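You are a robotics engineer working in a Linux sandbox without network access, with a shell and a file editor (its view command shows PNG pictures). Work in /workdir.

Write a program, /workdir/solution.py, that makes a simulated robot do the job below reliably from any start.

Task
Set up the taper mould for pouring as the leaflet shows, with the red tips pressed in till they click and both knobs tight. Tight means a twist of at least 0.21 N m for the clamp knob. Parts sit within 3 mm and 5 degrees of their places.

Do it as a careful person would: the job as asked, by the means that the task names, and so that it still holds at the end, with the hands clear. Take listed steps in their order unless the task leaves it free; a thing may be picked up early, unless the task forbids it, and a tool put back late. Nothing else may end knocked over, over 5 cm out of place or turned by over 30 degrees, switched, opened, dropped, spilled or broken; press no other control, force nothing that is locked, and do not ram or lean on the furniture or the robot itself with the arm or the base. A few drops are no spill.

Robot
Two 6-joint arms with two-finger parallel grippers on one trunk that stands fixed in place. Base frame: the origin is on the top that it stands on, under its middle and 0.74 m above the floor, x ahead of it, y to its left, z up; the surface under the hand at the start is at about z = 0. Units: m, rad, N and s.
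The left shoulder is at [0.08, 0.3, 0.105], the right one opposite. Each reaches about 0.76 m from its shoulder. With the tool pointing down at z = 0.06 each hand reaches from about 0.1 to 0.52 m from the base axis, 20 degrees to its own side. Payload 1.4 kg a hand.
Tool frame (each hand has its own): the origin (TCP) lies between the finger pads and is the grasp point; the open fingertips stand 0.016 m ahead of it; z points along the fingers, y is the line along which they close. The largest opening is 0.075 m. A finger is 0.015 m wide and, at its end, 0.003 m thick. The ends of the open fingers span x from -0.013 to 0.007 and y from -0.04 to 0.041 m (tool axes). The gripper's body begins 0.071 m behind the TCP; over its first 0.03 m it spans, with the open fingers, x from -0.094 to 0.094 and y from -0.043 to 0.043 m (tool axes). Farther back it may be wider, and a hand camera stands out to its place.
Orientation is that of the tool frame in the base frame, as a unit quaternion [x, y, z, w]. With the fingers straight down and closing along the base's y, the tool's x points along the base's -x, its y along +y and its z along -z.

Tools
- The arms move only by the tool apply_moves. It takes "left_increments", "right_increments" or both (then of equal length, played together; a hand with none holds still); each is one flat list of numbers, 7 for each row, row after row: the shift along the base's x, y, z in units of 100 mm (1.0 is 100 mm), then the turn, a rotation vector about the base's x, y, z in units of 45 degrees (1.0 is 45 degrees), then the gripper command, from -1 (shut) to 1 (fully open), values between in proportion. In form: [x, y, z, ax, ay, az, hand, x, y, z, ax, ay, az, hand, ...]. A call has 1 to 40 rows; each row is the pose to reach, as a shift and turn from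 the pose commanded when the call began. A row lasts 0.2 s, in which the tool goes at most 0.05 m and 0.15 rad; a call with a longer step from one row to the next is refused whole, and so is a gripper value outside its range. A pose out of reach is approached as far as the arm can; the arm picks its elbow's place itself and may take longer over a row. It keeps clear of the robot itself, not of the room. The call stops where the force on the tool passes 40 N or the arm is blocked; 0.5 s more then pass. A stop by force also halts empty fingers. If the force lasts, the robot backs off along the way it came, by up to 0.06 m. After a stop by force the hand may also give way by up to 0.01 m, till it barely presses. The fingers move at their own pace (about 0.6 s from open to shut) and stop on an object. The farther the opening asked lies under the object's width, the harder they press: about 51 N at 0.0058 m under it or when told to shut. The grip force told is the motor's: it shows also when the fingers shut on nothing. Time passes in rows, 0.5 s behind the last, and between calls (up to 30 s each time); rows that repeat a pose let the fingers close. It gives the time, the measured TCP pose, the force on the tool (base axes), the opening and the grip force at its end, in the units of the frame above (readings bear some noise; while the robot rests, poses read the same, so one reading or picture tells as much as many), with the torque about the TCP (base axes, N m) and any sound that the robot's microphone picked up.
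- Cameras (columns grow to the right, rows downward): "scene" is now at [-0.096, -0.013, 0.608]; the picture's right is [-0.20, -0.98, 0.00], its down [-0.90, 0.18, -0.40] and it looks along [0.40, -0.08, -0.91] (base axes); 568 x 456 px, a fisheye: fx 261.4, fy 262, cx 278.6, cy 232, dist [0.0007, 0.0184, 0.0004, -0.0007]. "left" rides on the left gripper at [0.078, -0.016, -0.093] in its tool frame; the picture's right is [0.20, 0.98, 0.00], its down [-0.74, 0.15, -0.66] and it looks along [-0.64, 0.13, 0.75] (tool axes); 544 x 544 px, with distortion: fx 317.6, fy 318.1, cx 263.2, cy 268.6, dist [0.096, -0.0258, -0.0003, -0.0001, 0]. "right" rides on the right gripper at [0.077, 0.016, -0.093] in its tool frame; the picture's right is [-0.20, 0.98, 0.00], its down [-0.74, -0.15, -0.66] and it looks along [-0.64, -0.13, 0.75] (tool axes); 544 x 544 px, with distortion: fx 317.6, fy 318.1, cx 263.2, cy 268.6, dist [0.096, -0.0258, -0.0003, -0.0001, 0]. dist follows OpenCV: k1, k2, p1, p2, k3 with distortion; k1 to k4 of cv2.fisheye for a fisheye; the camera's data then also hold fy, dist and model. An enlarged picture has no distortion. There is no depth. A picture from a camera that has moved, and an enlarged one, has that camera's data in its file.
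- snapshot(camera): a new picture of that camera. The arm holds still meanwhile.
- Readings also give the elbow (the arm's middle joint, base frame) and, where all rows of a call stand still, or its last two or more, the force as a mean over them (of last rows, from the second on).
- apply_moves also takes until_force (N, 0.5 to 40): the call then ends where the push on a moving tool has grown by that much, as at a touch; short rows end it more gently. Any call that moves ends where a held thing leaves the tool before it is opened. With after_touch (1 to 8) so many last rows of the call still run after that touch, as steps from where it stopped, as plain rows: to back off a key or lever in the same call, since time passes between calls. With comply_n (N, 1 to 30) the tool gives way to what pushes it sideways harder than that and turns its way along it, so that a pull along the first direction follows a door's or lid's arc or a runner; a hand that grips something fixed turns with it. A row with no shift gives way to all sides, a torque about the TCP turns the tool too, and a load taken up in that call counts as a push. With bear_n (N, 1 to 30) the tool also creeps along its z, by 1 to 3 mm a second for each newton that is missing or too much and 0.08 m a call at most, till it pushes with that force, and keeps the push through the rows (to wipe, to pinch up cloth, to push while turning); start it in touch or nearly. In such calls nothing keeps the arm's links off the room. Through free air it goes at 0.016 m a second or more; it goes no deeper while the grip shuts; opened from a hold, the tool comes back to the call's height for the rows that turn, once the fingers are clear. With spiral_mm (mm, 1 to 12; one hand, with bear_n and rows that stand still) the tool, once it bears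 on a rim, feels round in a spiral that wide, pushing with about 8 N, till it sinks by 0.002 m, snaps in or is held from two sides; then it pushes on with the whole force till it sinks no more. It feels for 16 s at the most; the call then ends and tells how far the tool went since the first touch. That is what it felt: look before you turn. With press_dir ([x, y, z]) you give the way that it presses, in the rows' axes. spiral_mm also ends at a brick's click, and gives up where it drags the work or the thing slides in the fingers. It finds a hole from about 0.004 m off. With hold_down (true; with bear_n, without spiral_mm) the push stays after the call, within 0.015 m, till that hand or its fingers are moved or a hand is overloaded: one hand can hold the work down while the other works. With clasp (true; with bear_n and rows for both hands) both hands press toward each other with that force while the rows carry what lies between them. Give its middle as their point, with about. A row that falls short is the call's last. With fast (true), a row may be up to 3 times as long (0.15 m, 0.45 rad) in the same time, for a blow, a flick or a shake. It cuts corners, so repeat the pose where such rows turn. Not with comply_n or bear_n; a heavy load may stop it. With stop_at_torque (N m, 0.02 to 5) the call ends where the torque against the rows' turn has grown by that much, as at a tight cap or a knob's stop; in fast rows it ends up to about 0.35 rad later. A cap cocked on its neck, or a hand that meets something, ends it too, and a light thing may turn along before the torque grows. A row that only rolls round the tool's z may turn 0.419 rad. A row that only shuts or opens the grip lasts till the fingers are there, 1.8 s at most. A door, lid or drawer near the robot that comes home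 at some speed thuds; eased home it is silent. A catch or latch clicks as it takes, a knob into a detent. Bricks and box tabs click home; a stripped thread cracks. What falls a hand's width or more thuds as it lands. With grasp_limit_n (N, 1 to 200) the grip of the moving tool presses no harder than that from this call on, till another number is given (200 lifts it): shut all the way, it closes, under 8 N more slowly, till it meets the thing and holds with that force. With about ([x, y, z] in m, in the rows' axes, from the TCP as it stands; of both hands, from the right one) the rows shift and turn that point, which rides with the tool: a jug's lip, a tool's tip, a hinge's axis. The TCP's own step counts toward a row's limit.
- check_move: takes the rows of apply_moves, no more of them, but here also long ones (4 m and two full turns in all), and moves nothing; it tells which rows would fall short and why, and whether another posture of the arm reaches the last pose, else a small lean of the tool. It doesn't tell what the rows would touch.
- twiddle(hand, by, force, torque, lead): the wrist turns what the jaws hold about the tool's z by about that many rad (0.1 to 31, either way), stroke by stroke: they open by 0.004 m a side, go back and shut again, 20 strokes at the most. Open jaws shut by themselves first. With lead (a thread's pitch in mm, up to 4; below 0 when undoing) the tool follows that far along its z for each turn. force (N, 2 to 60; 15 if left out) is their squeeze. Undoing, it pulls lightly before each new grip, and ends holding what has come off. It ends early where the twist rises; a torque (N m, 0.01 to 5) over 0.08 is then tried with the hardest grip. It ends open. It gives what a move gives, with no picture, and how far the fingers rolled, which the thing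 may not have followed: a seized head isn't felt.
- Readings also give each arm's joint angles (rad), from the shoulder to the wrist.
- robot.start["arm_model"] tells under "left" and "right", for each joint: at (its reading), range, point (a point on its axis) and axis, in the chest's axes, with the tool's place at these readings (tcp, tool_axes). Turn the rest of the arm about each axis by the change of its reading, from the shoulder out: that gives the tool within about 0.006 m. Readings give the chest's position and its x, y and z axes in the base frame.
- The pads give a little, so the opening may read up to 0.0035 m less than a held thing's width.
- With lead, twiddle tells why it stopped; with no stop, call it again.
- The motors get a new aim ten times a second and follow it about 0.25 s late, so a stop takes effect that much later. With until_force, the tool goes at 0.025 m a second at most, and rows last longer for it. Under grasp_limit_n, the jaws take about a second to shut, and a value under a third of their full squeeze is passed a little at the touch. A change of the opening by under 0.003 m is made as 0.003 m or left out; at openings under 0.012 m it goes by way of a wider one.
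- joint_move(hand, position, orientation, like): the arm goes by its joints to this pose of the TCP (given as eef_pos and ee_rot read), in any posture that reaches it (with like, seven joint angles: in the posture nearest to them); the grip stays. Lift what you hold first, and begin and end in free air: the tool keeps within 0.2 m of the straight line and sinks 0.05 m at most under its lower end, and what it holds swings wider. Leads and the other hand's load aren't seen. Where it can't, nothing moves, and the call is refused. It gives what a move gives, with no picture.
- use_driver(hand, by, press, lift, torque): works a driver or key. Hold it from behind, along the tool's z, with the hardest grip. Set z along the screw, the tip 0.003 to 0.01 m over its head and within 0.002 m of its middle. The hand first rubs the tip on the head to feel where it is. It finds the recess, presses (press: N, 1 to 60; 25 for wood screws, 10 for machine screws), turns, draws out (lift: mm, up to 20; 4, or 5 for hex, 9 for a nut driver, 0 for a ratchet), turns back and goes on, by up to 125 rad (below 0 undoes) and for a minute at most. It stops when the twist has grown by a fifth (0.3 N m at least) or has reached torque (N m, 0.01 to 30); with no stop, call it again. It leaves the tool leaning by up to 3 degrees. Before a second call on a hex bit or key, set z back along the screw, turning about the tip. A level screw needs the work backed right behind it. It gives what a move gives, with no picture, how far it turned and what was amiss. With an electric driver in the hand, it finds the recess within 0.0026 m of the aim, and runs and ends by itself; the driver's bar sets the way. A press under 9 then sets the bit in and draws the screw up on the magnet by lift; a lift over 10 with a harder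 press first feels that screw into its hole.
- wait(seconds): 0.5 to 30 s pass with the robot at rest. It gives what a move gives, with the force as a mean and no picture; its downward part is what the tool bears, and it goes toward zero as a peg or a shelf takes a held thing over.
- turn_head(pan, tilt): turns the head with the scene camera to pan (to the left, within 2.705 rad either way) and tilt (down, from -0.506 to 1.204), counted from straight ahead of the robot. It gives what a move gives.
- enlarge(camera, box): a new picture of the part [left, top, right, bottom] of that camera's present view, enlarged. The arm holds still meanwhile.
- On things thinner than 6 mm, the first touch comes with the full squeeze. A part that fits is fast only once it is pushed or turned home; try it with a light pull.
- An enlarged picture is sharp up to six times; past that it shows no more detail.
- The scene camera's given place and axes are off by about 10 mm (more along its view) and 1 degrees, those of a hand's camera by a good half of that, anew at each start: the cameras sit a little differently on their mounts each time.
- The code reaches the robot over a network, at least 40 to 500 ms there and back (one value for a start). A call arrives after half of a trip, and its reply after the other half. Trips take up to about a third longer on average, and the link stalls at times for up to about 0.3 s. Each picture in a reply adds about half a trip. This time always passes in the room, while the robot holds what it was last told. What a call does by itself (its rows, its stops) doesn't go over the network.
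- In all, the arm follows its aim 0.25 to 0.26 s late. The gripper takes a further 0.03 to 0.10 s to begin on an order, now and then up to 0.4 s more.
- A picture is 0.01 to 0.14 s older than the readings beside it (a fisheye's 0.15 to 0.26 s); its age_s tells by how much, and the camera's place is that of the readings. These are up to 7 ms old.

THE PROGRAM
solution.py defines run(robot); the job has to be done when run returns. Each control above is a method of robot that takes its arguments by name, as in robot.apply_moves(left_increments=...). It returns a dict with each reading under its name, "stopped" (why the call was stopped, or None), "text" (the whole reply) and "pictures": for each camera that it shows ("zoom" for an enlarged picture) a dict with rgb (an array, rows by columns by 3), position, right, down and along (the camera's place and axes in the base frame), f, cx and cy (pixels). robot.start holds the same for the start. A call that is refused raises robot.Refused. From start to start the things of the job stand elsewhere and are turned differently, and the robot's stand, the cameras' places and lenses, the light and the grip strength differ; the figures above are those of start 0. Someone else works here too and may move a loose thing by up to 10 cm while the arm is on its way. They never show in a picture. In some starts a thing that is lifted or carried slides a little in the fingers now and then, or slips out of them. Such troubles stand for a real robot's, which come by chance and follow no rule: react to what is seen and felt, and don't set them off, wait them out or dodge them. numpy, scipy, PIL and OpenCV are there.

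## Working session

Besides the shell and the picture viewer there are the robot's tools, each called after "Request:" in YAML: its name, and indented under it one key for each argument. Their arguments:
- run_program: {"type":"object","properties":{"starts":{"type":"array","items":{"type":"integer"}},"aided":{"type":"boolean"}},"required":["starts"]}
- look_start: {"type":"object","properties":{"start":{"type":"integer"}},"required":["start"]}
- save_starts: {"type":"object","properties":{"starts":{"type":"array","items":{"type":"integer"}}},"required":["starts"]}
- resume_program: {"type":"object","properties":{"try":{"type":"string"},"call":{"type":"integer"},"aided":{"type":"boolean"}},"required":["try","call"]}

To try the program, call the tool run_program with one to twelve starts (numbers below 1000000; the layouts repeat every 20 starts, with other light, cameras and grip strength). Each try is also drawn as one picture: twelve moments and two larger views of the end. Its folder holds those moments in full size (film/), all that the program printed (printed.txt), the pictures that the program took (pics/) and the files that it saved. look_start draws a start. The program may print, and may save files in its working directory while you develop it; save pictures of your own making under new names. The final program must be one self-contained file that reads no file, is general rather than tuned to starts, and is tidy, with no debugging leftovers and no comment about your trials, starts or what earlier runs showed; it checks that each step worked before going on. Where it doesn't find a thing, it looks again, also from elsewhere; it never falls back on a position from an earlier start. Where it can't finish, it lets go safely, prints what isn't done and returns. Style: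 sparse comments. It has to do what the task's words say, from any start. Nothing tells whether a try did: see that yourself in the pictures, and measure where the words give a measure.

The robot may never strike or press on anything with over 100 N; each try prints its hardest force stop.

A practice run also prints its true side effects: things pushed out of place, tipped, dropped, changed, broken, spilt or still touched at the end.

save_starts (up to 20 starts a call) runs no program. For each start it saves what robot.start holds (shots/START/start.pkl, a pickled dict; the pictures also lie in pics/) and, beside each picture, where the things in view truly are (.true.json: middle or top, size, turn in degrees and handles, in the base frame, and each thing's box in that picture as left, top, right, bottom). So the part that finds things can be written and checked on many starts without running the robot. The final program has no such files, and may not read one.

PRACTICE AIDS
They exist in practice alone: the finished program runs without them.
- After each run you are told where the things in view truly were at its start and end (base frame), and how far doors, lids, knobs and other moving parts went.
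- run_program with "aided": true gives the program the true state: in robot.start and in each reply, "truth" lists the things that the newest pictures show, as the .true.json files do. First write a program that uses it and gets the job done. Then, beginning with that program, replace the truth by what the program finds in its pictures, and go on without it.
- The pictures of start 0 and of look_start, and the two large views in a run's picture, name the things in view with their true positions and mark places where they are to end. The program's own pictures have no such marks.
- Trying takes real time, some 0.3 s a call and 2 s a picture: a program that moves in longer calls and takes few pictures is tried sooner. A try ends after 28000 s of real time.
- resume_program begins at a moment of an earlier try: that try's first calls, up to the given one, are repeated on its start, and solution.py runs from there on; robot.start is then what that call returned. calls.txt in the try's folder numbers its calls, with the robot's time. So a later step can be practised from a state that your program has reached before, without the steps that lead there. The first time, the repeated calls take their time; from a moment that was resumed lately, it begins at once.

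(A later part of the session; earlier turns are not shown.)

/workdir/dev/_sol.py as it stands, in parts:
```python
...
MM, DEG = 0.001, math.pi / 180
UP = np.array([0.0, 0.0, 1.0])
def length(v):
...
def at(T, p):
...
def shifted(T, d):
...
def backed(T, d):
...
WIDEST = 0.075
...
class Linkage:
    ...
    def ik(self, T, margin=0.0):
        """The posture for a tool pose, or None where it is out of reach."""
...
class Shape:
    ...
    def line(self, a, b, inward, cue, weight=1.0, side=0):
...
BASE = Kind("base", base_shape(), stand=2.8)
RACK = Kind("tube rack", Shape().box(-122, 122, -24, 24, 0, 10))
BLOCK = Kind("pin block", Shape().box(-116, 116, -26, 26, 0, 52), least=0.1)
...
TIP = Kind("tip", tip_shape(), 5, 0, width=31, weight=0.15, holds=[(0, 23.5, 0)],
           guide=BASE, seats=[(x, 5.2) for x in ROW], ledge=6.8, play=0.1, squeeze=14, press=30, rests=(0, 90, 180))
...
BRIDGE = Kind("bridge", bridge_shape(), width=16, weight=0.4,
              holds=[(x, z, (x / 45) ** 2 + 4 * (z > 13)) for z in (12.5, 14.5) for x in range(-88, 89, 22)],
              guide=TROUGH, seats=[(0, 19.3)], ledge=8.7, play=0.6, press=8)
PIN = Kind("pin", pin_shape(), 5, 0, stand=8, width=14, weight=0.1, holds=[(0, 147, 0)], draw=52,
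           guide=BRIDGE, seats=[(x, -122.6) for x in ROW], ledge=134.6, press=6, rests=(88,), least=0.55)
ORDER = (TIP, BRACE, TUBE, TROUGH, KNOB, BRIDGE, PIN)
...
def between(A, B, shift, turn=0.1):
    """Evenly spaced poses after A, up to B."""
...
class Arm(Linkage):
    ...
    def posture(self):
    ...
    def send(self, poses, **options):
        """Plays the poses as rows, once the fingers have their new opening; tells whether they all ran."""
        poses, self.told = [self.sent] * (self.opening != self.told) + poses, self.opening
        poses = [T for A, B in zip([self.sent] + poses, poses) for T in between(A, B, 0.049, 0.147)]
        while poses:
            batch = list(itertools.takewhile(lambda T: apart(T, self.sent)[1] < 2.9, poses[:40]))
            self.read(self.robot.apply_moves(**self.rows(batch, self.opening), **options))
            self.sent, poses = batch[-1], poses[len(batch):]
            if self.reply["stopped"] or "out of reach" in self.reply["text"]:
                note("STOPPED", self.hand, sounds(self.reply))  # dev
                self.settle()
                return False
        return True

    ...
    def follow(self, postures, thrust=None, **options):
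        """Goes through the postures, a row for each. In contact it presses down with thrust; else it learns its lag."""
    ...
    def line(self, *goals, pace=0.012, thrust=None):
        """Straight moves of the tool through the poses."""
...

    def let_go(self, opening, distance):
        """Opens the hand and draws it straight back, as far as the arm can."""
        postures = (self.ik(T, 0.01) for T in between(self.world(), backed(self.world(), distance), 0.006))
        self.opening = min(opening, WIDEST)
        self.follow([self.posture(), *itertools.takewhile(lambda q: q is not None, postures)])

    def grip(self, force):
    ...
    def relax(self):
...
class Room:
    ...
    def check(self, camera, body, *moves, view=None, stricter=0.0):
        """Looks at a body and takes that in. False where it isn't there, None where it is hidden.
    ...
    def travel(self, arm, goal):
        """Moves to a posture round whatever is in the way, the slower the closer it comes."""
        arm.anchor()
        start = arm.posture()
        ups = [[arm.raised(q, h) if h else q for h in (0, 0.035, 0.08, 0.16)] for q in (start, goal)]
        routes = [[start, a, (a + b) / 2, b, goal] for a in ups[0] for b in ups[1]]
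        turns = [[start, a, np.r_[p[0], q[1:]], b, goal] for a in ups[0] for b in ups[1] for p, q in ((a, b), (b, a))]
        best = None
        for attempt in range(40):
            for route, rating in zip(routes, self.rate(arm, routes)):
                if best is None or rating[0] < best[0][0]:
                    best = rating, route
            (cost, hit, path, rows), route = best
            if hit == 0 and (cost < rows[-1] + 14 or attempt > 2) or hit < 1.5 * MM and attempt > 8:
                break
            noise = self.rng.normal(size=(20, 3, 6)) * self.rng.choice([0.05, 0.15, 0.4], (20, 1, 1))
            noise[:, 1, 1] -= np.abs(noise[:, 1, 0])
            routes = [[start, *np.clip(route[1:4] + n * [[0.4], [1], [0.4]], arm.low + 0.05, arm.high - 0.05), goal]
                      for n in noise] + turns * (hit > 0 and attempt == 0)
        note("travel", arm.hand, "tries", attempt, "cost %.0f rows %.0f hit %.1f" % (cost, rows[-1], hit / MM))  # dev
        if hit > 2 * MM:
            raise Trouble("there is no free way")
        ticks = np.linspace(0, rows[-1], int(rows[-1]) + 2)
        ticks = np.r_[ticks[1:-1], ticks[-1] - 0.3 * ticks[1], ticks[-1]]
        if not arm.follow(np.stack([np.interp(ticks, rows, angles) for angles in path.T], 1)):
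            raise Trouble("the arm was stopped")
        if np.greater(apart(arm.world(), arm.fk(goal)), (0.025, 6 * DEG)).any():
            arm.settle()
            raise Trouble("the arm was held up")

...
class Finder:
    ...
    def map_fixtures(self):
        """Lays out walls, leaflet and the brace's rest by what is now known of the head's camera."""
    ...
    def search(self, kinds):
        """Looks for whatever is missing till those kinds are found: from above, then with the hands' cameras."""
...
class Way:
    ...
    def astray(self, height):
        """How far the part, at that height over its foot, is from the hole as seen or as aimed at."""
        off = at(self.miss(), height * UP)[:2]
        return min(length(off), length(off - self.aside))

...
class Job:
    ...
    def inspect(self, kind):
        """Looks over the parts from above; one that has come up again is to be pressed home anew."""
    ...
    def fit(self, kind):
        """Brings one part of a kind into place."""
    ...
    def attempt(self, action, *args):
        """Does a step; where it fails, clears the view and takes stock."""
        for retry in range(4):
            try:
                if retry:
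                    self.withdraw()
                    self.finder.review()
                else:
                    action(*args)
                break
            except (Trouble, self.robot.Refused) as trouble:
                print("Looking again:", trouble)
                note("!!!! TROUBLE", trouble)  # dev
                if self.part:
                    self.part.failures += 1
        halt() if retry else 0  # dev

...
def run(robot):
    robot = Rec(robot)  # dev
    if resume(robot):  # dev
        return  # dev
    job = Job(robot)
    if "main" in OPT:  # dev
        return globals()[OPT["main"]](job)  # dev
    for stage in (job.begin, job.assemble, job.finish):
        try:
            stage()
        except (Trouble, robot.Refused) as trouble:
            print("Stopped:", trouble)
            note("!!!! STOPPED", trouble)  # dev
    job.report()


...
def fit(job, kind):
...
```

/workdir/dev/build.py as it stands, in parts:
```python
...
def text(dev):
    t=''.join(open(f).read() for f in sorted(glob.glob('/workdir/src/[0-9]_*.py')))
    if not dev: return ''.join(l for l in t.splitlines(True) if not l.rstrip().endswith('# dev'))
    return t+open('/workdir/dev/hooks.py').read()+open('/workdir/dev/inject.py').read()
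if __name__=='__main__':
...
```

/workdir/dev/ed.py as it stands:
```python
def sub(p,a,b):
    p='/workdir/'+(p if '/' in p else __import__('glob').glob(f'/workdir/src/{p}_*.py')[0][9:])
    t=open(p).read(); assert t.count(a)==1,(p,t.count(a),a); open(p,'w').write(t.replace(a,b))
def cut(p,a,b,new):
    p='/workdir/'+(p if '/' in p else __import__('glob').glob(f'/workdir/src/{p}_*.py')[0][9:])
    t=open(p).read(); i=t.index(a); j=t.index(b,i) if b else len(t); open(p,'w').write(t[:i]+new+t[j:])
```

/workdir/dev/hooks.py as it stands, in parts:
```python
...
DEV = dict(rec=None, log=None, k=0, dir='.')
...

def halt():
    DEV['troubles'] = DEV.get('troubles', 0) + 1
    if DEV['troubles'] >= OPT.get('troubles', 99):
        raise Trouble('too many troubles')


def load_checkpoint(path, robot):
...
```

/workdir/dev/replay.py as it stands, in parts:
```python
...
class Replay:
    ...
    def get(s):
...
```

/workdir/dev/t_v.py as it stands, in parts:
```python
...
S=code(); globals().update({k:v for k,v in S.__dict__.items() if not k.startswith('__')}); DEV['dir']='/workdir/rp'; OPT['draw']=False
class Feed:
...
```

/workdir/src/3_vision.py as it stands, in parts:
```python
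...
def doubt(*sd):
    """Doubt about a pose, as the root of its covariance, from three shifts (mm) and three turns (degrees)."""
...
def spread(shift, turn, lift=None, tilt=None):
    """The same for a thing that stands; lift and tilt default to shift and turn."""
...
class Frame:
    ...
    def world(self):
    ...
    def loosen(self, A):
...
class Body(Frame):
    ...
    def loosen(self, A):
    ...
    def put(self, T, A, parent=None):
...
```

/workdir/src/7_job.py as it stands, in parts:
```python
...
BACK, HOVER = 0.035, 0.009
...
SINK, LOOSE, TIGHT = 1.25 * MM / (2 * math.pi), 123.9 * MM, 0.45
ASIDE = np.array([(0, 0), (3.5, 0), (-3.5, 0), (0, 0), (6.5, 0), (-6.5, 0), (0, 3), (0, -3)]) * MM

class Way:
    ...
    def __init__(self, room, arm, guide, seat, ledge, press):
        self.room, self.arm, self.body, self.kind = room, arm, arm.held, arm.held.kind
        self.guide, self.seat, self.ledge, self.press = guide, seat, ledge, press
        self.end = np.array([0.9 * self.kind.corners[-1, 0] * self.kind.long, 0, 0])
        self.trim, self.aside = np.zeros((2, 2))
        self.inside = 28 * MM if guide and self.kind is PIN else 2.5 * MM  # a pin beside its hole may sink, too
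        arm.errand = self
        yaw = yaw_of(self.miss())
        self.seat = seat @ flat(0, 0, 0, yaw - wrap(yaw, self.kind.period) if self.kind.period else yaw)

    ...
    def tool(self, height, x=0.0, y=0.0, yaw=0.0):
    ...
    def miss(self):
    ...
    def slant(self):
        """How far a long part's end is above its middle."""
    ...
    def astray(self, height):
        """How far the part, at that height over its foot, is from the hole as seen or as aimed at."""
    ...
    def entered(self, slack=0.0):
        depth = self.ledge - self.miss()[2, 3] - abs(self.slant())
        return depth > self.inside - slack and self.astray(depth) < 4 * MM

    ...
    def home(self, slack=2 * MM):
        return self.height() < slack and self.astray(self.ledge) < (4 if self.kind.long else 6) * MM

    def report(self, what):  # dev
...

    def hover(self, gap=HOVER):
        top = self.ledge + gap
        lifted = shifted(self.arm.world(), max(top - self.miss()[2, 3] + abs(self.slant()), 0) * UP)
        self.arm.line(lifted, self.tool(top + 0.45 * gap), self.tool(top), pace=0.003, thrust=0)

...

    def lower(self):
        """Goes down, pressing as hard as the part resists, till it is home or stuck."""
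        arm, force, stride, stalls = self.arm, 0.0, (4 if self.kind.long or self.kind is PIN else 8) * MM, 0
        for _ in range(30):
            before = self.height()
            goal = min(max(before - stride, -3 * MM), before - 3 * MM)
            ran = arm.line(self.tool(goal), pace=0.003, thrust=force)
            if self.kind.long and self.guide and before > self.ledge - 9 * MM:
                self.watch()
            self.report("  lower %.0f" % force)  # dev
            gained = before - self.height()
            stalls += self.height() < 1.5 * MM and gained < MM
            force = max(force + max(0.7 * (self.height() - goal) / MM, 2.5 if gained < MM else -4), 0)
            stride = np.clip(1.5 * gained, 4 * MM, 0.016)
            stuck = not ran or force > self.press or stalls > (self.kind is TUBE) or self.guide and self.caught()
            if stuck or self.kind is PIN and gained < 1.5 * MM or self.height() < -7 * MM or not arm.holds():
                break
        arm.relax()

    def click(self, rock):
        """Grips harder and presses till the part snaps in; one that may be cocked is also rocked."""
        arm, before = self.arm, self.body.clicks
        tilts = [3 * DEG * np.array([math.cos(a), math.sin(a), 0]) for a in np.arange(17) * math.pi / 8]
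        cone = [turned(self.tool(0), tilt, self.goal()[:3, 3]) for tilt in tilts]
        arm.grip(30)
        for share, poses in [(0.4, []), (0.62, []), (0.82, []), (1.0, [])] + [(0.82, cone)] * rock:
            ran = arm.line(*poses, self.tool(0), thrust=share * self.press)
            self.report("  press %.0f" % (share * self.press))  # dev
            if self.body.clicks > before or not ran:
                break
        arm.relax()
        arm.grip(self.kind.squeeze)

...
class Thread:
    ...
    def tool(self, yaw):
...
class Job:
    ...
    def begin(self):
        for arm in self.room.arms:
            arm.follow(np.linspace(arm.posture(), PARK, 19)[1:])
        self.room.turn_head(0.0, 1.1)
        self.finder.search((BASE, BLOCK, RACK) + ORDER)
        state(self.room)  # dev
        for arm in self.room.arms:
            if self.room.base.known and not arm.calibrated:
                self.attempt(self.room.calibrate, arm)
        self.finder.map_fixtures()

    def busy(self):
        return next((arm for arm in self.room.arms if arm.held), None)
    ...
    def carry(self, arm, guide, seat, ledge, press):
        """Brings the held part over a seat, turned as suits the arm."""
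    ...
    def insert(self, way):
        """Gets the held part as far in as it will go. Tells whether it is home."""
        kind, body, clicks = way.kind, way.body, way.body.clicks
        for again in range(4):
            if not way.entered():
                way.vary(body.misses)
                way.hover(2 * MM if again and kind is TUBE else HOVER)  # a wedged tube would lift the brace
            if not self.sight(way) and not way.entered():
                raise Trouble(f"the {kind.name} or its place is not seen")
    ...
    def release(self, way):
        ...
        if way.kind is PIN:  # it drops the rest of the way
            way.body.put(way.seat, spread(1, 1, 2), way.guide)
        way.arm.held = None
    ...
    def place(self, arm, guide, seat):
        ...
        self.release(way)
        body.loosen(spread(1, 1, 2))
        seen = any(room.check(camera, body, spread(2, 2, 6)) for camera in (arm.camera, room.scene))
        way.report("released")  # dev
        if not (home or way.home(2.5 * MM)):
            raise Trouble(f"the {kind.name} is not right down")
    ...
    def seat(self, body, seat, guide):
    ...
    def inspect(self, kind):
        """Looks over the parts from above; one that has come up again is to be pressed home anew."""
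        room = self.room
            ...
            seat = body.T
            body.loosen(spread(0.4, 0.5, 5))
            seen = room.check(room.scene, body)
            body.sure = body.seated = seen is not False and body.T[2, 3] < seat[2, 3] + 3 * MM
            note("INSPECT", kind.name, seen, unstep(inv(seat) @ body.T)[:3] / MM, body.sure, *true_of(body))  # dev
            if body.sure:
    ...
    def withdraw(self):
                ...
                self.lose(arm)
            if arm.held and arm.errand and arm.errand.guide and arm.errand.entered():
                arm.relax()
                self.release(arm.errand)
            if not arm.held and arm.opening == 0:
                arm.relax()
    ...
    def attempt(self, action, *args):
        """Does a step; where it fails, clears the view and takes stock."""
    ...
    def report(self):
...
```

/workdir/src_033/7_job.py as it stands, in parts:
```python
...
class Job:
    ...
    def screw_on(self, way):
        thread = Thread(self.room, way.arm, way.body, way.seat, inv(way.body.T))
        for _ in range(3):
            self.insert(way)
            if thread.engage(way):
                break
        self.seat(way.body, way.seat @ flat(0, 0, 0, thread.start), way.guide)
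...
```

```bash
cd /workdir && ls -ld --time-style=full-iso runs/041_start1* | awk '{print substr($7,1,5)}' | sort | tr '\n' ' '; cp -r src src_041run; grep -n "def spread" -A4 src/*.py | cut -c1-160; cd dev && python3 - <<'E'
from ed import *
# crash
sub('5','''                      for n in noise] + turns * (hit > 0 and attempt == 0)''','''                      for n in noise] + (turns if hit > 0 and attempt == 0 else [])''')
sub('4','''        poses, self.told = [self.sent] * (self.opening != self.told) + poses, self.opening
''','''        if self.opening != self.told:
            poses, self.told = [self.sent] + poses, self.opening
''')
sub('4','''    def let_go(self, opening, distance):
        """Opens the hand and draws it straight back, as far as the arm can."""
        postures = (self.ik(T, 0.01) for T in between(self.world(), backed(self.world(), distance), 0.006))
        self.opening = min(opening, WIDEST)
        self.follow([self.posture(), *itertools.takewhile(lambda q: q is not None, postures)])
''','''    def retreat(self, goal, thrust=None):
        """Goes straight toward a pose, as far as the arm can."""
        postures = (self.ik(T, 0.01) for T in between(self.world(), goal, 0.006))
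        self.follow([self.posture(), *itertools.takewhile(lambda q: q is not None, postures)], thrust)

    def let_go(self, opening, distance):
        self.opening = min(opening, WIDEST)
        self.retreat(backed(self.world(), distance))
''')
# landing
sub('7','''ASIDE = np.array(''','''# The height over the mouth to which a part makes trial runs, and the miss that it may have there.
TRIALS = {TIP: (-2 * MM, 2.2 * MM), BRIDGE: (-4 * MM, 1.5 * MM), PIN: (4 * MM, 1.2 * MM)}
ASIDE = np.array(''')
cut('7','    def hover(self, gap=HOVER):','    def lower(self):','''    def lifted(self, gap):
        return shifted(self.arm.world(), max(self.ledge + gap - self.miss()[2, 3] + abs(self.slant()), 0) * UP)

    def hover(self, gap=HOVER):
        top = self.ledge + gap
        self.arm.line(self.lifted(gap), self.tool(top + 0.45 * gap), self.tool(top), pace=0.003, thrust=0)

    def draw_out(self):
        """Lifts a part that is in or beside its hole straight up."""
        if self.astray(0) < 0.025 and self.height() < self.ledge:
            self.arm.retreat(self.lifted(HOVER), 0)

    def land(self):
        """Comes down lightly on the mouth of the hole; after a trial run that misses, it aims off by as much."""
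        height, slack = TRIALS.get(self.kind, (0, 0))
        for _ in range(3 if slack else 0):
            self.arm.line(self.tool(self.ledge + height), pace=0.002, thrust=0)
            self.report("  align")  # dev
            off = self.miss()[:2, 3] - self.aside
            if length(off) < slack:
                if height < 0:
                    return
                break
            self.trim = np.clip(self.trim - 0.8 * off, -8 * MM, 8 * MM)
            self.arm.line(self.lifted(2 * MM), self.tool(self.ledge + HOVER + 3 * MM), pace=0.003, thrust=0)
        self.arm.line(self.tool(self.ledge - (2 if self.kind is TIP else 4) * MM), pace=0.002, thrust=0)
        self.report("  land")  # dev

''')
sub('7','''            if self.body.clicks > before or not ran:''','''            if self.body.clicks > before or not ran or self.astray(0) > 4.5 * MM:''')
# bridge
sub('7','''  # a pin beside its hole may sink, too
''','''  # a pin beside its hole may sink, too
        self.wide = (2 if self.kind is BRIDGE and guide else 4) * MM  # the bridge rides up on its notches when shifted
''')
sub('7','self.astray(depth) < 4 * MM','self.astray(depth) < self.wide')
sub('7','self.astray(self.ledge) < (4 if self.kind.long else 6) * MM','self.astray(self.ledge) < (self.wide if self.kind.long else 6 * MM)')
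sub('7','''            body.loosen(spread(0.4, 0.5, 5))
            seen = room.check(room.scene, body)
            body.sure = body.seated = seen is not False and body.T[2, 3] < seat[2, 3] + 3 * MM
''','''            body.loosen(spread(2 if kind is BRIDGE else 0.4, 0.5, 5))
            seen = room.check(room.scene, body)
            off = body.T[:3, 3] - seat[:3, 3]
            body.sure = body.seated = seen is not False and off[2] < 3 * MM and length(off[:2]) < 2 * MM
''')
sub('7','one that has come up again is to be pressed home anew','one that has come up or shifted is to be put home anew')
# pins after release
sub('7','way.body.put(way.seat, spread(1, 1, 2), way.guide)','way.body.put(way.seat, spread(0.5, 1, 2, 0.1), way.guide)')
sub('7','''        body.loosen(spread(1, 1, 2))
        seen = any(room.check(camera, body, spread(2, 2, 6)) for camera in (arm.camera, room.scene))
''','''        tilt = 0.15 if kind is PIN else 1
        body.loosen(spread(1, 1, 2, tilt))
        seen = any(room.check(camera, body, spread(2, 2, 6, 2 * tilt)) for camera in (arm.camera, room.scene))
''')
sub('7','if not (home or way.home(2.5 * MM)):','if not (home or way.home((4 if kind is PIN else 2.5) * MM)):')
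sub('7','''        if not way.entered():
            way = self.carry(arm, guide''','''        if not way.entered():
            way.draw_out()
            way = self.carry(arm, guide''')
sub('7','''            if arm.held and arm.errand and arm.errand.guide and arm.errand.entered():
                arm.relax()
                self.release(arm.errand)
''','''            way = arm.held and arm.errand
            if way and way.guide and way.entered():
                arm.relax()
                self.release(way)
            elif way and way.guide:
                way.draw_out()
''')
# begin
sub('7','''        self.finder.search((BASE, BLOCK, RACK) + ORDER)
''','''        for _ in range(3):
            if not self.finder.vain:
                self.attempt(self.finder.search, (BASE, BLOCK, RACK) + ORDER)
''')
sub('7','''        self.finder.map_fixtures()

    def busy''','''        if self.finder.first:
            self.finder.map_fixtures()

    def busy''')
E
grep -n "seen" ../src/7_job.py | sed -n '1,40p' | grep -n "any(\|UNSEEN" | cut -c1-170; sed -n '/^class Feed/,/^def /p' t_v.py | cut -c1-200 | head -30
```

```text
09:56 09:56 09:57 09:58 10:01 10:03 10:05 10:08 10:10 10:10 10:12 10:12 src/3_vision.py:134:def spread(shift, turn, lift=None, tilt=None):
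src/3_vision.py-135-    """The same for a thing that stands; lift and tilt default to shift and turn."""
src/3_vision.py-136-    lift, tilt = shift if lift is None else lift, turn if tilt is None else tilt
src/3_vision.py-137-    return doubt(shift, shift, lift, tilt, tilt, turn)
src/3_vision.py-138-
10:498:        seen = any(room.check(camera, body, spread(2, 2, 6, 2 * tilt)) for camera in (arm.camera, room.scene))
11:504:        note("SEATED", kind.name, "" if seen else "UNSEEN")  # dev
class Feed:
    class Refused(Exception): pass
    def __init__(s,run):
        s.log=list(stream(f'/workdir/runs/{run}/log.pkl')); s.pics=pictures(run); s.truth=[]; s.t=0
    def __getattr__(s,name):
        if name.startswith('__'): raise AttributeError(name)
        def g(**kw):
            if name=='check_move' and s.log[s.n+1]['name']!=name: return dict(text='')
            while name!='check_move' and s.log[s.n+1]['name']=='check_move': s.n+=1
            e=s.log[s.n+1]
            if e['name']!=name or name=='enlarge' and e['kw']['camera']!=kw['camera']: raise End(f'{s.n}: {name}')
            s.n+=1; r=dict(e['r']); t=r.get('truth')
            if t: s.truth=t['things'] if isinstance(t,dict) else t
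            if name=='enlarge': p,meta=s.pics[s.n]; r['pictures']=dict(zoom=dict(meta,rgb=cv2.imread(p)[...,::-1].copy()))
            return r
        return g
def modern(job):
```

```bash
cd /workdir/dev && python3 - <<'E'
from ed import *
sub('7','''# The height over the mouth to which a part makes trial runs, and the miss that it may have there.
TRIALS = {TIP''','''# The height over the mouth at which a part's aim is checked, and the miss that it may have there.
LANDINGS = {TIP''')
cut('7','    def land(self):','    def lower(self):','''    def land(self):
        """Comes down lightly on the mouth of the hole; after a miss it comes again and aims off by as much."""
        height, slack = LANDINGS.get(self.kind, (-4 * MM, math.inf))
        for spare in (3, 2, 1, 0):
            self.arm.line(self.tool(self.ledge + height), pace=0.002, thrust=0)
            self.report("  align")  # dev
            off = self.miss()[:2, 3] - self.aside
            if length(off) < slack or not spare:
                break
            self.trim = np.clip(self.trim - 0.8 * off, -8 * MM, 8 * MM)
            self.arm.line(self.lifted(2 * MM), self.tool(self.ledge + HOVER + 3 * MM), pace=0.003, thrust=0)
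        if height > 0:
            self.arm.line(self.tool(self.ledge - 4 * MM), pace=0.002, thrust=0)
        self.report("  land")  # dev

''')
sub('7','''        seen = any(room.check(camera, body, spread(2, 2, 6, 2 * tilt)) for camera in (arm.camera, room.scene))
''','''        for camera in (arm.camera, room.scene):
            if room.check(camera, body, spread(2, 2, 6, 2 * tilt)):
                break
''')
sub('7','note("SEATED", kind.name, "" if seen else "UNSEEN")','note("SEATED", kind.name, camera.name)')
sub('7','''            except (Trouble, self.robot.Refused) as trouble:
                print("Looking again:", trouble)
''','''            except Exception as trouble:
                print("Looking again:", trouble)
                bug(trouble)  # dev
''')
sub('7','''        except (Trouble, robot.Refused) as trouble:
            print("Stopped:", trouble)
''','''        except Exception as trouble:
            print("Stopped:", trouble)
            bug(trouble)  # dev
''')
sub('dev/hooks.py','def halt():','''def bug(e):
    if isinstance(e, SystemError) or type(e).__name__ == 'End':
        raise e
    if not isinstance(e, Trouble):
        note('!!!! BUG', __import__('traceback').format_exc())
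        print('BUG', repr(e))


def halt():''')
E
cat > t_b.py <<'E'
"""t_b.py RUNS: the bridge's inspection replayed"""
from t_v import *
S.trace=lambda *a:0
for run in sys.argv[1:]:
    feed=Feed(run); DEV['rec']=feed
    for cp in sorted(glob.glob(f'/workdir/runs/{run}/cp*.pkl')):
        job=load_checkpoint(cp,feed); room=job.room
        if not room.parts[BRIDGE][0].sure: continue
        feed.n=int(cp[-8:-4])-2; job.withdraw=lambda:0
        S.note=lambda *a: print(run[:3]+run[-3:],a[2],a[3].round(1),a[4],end='; ',flush=True) if a[0]=='INSPECT' else 0
        try: job.inspect(BRIDGE)
        except End as e: print(run,'end',e)
        break
E
cat > t_w.py <<'E'
"""t_w.py RUNS: pins replayed up to their release"""
from t_v import *
S.trace=lambda *a:0
for run in sys.argv[1:]:
    feed=Feed(run); DEV['rec']=feed; out=[]
    for cp in sorted(glob.glob(f'/workdir/runs/{run}/cp*.pkl')):
        job=load_checkpoint(cp,feed); feed.n=int(cp[-8:-4]); room=job.room
        if next((k for k in ORDER if not all(b.seated for b in room.parts[k])),None) is not PIN or job.busy(): continue
        def note(*a):
            if a[0]=='released': out.append('%s t%.1f'%(a[1],length(a[2][:2])))
            if a[0]=='SEATED': out.append(a[2][0])
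        S.note=note; out.append('|')
        try: job.fit(PIN)
        except (End,Trouble) as e: out.append('end' if isinstance(e,End) else 'T('+str(e)[4:22]+')')
    print(run[-3:],*out,flush=True)
E
cd .. && python3 dev/build.py dev 'OPT=dict()' && cd dev && (timeout 400 python3 t_b.py 039_start109 039_start118 039_start106 $(cd ../runs; ls -d 041_start1*) 2>&1 | tail -8 | cut -c1-900) & sleep 9; cd /workdir/dev; timeout 500 python3 t_w.py 041_start135 041_start139 041_start122 041_start133 041_start137 2>&1 | tail -8 | sed 's/  */ /g' | cut -c1-300; wait; grep -h INSPECT ../runs/041_start1*/notes.txt | python3 -c "
import sys,re,numpy as np,collections
d=collections.defaultdict(list)
for l in sys.stdin:
    m=re.search(r'INSPECT (\w+) (\w+) \[([^\]]+)\] (\w+)',l); v=np.array(m[3].split(),float); d[m[1]].append((np.hypot(*v[:2]),v[2],m[2]=='None',m[4]=='False'))
for k,v in d.items(): v=np.array(v); print(k,len(v),'lat',v[:,0].max().round(1),'z',v[:,1].max(),'hidden',v[:,2].sum(),'bad',v[:,3].sum())"
```

```text
2545 lines
039109 True [ 2.3 -2.1 -0.7] False; 039118 True [ 0.6 -1.  -1.2] True; 039106 True [ 0.4 -2.4 -1.9] False; 041120 True [ 1.  -2.3 -0.9] False; 041122 True [ 0.3 -2.3 -1.7] False; 041124 True [-0.1 -2.4 -2.1] False; 041128 True [ 0.9 -2.2 -1.9] False; 041130 True [-0.9  0.6 -1.5] True; 041132 True [-0.3 -2.8 -2.6] False; 041133 True [ 3.1 -1.9 -0. ] False; 041134 True [-0.5 -2.7 -3. ] False; 041135 True [ 0.7 -2.5 -2.5] False; 041136 True [-0.5 -2.6 -2.4] False; 041137 True [-0.8 -2.1 -2.6] False; 041139 True [-1.2  0.8 -1. ] True; 
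 ~~~~~~~~~^^^^^^^^^^^^^^^^^^^^^^^^^^^^^^^^^^^^^^^^^^^^^^^^^^
 File "/workdir/dev/_sol.py", line 864, in send
 self.read(self.robot.apply_moves(**self.rows(batch, self.opening), **options))
 ~~~~~~~~~~~~~~~~~~~~~~^^^^^^^^^^^^^^^^^^^^^^^^^^^^^^^^^^^^^^^^^^^^^
 File "/workdir/dev/t_v.py", line 13, in g
 while name!='check_move' and s.log[s.n+1]['name']=='check_move': s.n+=1
 ~~~~~^^^^^^^
IndexError: list index out of range
tip 60 lat 0.7 z 1.2 hidden 0.0 bad 0.0
brace 12 lat 0.7 z -0.23 hidden 0.0 bad 0.0
tube 60 lat 0.3 z 0.85 hidden 0.0 bad 0.0
trough 12 lat 0.7 z 0.5 hidden 0.0 bad 0.0
bridge 12 lat 2.6 z 1.99 hidden 0.0 bad 0.0
pin 55 lat 0.3 z 1.24 hidden 0.0 bad 0.0
```

```bash
cd /workdir/dev && python3 - <<'E'
from ed import *
sub('7','''            body.loosen(spread(2 if kind is BRIDGE else 0.4, 0.5, 5))
''','''            body.loosen(doubt(2 if kind is BRIDGE else 0.4, 0.4, 5, 0.5, 0.5, 0.5))
''')
sub('7','off[2] < 3 * MM and length(off[:2]) < 2 * MM','off[2] < 3 * MM and abs(off[0]) < 1.9 * MM')
sub('dev/t_w.py','except (End,Trouble) as e: out.append(\'end\' if isinstance(e,End)','except (End,Trouble,IndexError) as e: out.append(\'end\' if not isinstance(e,Trouble)')
E
cd .. && python3 dev/build.py dev 'OPT=dict()' && cd dev && (timeout 400 python3 t_b.py $(cd ../runs; ls -d 039_start1{03,05,06,07,09,10,11,17,18} 041_start1*) 2>&1 | tail -8 | sed 's/  */ /g;s/ True \[/[/g' | cut -c1-900) & sleep 9; cd /workdir/dev; timeout 500 python3 t_w.py 041_start135 041_start139 041_start122 041_start133 041_start137 2>&1 | tail -8 | sed 's/  */ /g' | cut -c1-300; wait
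```

```text
2545 lines
039103[-0.1 -0.1 -0.4] True; 039105[ 1.1 -0.5 0.3] True; 039106[ 0.5 -0.5 0.2] True; 039107[ 0.4 -0.6 -0. ] True; 039109[ 2.3 -0.6 1.1] False; 039110[ 0.8 0.5 -0.1] True; 039111[ 0.6 -0.4 -0.3] True; 039117[-0. -0.4 0. ] True; 039118[ 0.1 -0.2 0.1] True; 041120[ 1.8 -0.8 1. ] True; 041122[ 0. -0.4 0.2] True; 041124[-0.3 -0.4 0.2] True; 041128[ 0.7 -0.4 -0.1] True; 041130[-0.6 0.2 -1. ] True; 041132[-0.4 -0.3 0.3] True; 041133[ 2.8 -0.5 1.6] False; 041134[-0.5 -0.3 -0.2] True; 041135[ 0.6 -0.3 0.1] True; 041136[-0.7 -0.6 -0.2] True; 041137[-0.9 -0.7 -0.5] True; 041139[-0.8 0.2 -0.4] True; 
135 | [ 0.1 -0.2 -0.9] t0.0 r | [-0.1 -0.1 -0.4] t0.0 r | [-0.5 -0.1 -0.1] t0.0 r | end
139 | [ 0.1 -0.1 0.6] t0.0 l | [-0.2 -0.1 0.5] t0.0 l | [ 0. -0.1 2.6] t0.0 l | [ 0.6 -0.1 0.7] t0.0 l | [-0. 0.2 2.1] t0.0 l | [-0.2 -0.1 1.7] t0.0 l
122 | [-0.2 -0. -0.1] t0.0 l | [ 0.9 -0.3 -0.5] t0.1 r | [ 0.1 -0.4 -0.3] t0.0 r | [0.3 0.2 1.2] t0.0 r | [ 0.6 -0.4 0.3] t0.0 r
133 | end | end | [ 1.7 -1. 1.9] t0.1 r | [ 1.4 -0.9 1. ] t0.1 r | [ 0.2 -0.3 0.3] t0.0 r
137 | [-0.4 0. 0.6] t0.0 r | [-0.4 -0.1 -0.1] t0.0 r | [ 0.7 -0.5 -0.3] t0.0 r | [-0.1 -0.4 0.3] t0.0 r | [ 0.5 -0.6 0.3] t0.0 r
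```

```bash
cd /workdir/dev && python3 - <<'E'
from ed import *
sub('7','''        self.wide = (2 if self.kind is BRIDGE and guide else 4) * MM  # the bridge rides up on its notches when shifted
''','''        self.weights = np.array([2.7 if self.kind is BRIDGE and guide else 1, 1])  # shifted lengthwise, the bridge rides up
''')
sub('7','self.astray(depth) < self.wide','self.astray(depth) < 4 * MM')
sub('7','(self.wide if self.kind.long else 6 * MM)','(4 if self.kind.long else 6) * MM')
sub('7','''        off = at(self.miss(), height * UP)[:2]
        return min(''','''        off = at(self.miss(), height * UP)[:2] * self.weights
        return min(''')
sub('7','abs(off[0]) < 1.9 * MM','abs(off[0]) < 1.7 * MM')
E
cd .. && python3 dev/build.py dev 'OPT=dict()' && cd dev && (timeout 300 python3 fake.py 5 300 640 2>&1 | tail -4 | cut -c1-200) & sleep 9; cd /workdir/dev; timeout 300 python3 fake.py 12 2>&1 | tail -3 | cut -c1-200; wait; cd ..; ls runs/041_start139/cp*.pkl | tail -9 | xargs -n1 basename | tr '\n' ' '; grep -n "def resume" -A16 dev/hooks.py | cut -c1-170; grep "PLAN bridge\|PLAN pin" runs/041_start133/notes.txt | head -2;  grep "PLAN tip" runs/041_start128/notes.txt | head -1
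```

```text
2545 lines
Not done: 1 x knob still to be fitted.
945 calls 1244.5000000000036 s cpu 45.11462163925171
Not done: 1 x knob still to be fitted.
901 calls 1223.5000000000023 s cpu 45.46561336517334
cp0569.pkl cp0780.pkl cp0804.pkl cp0835.pkl cp0875.pkl cp0912.pkl cp0950.pkl cp0969.pkl cp1029.pkl 143:def resume(robot):
144-    if 'cp' not in OPT:
145-        return False
146-    job = load_checkpoint(OPT['cp'], robot)
147-    robot.n = int(OPT['cp'][-8:-4])
148-    try:
149-        (OPT.get('then') or Job.assemble)(job)
150-    except Trouble as trouble:
151-        print("Not done:", trouble)
152-    return True
153-
154-
[856 1594s] ==== PLAN bridge right cost 11.8 lean 30 0.0
[886 1638s] ==== PLAN pin right cost 7.0 lean 54 0.08
[75 128s] ==== PLAN tip left cost 4.3 lean 20 -0.08
```

```bash
cd /workdir
grep -h "SCREWED True" runs/041_start1*/notes.txt | awk '{printf "%.1f ", $5}'; echo; grep -hi "crack\|thud" runs/041_start1*/notes.txt | wc -l; python3 dev/build.py dev 'OPT=dict(cap=2600,troubles=16)'; cp -r src src_Erun
```

```text
122.8 122.1 122.8 122.7 122.2 122.7 122.7 122.1 122.7 122.7 122.1 122.7 122.7 122.1 122.7 122.7 122.1 122.7 122.7 122.1 122.7 122.7 122.1 122.7 122.7 122.1 122.7 122.7 122.1 122.7 122.7 122.1 122.7 122.6 122.2 122.6 
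0
2545 lines
```

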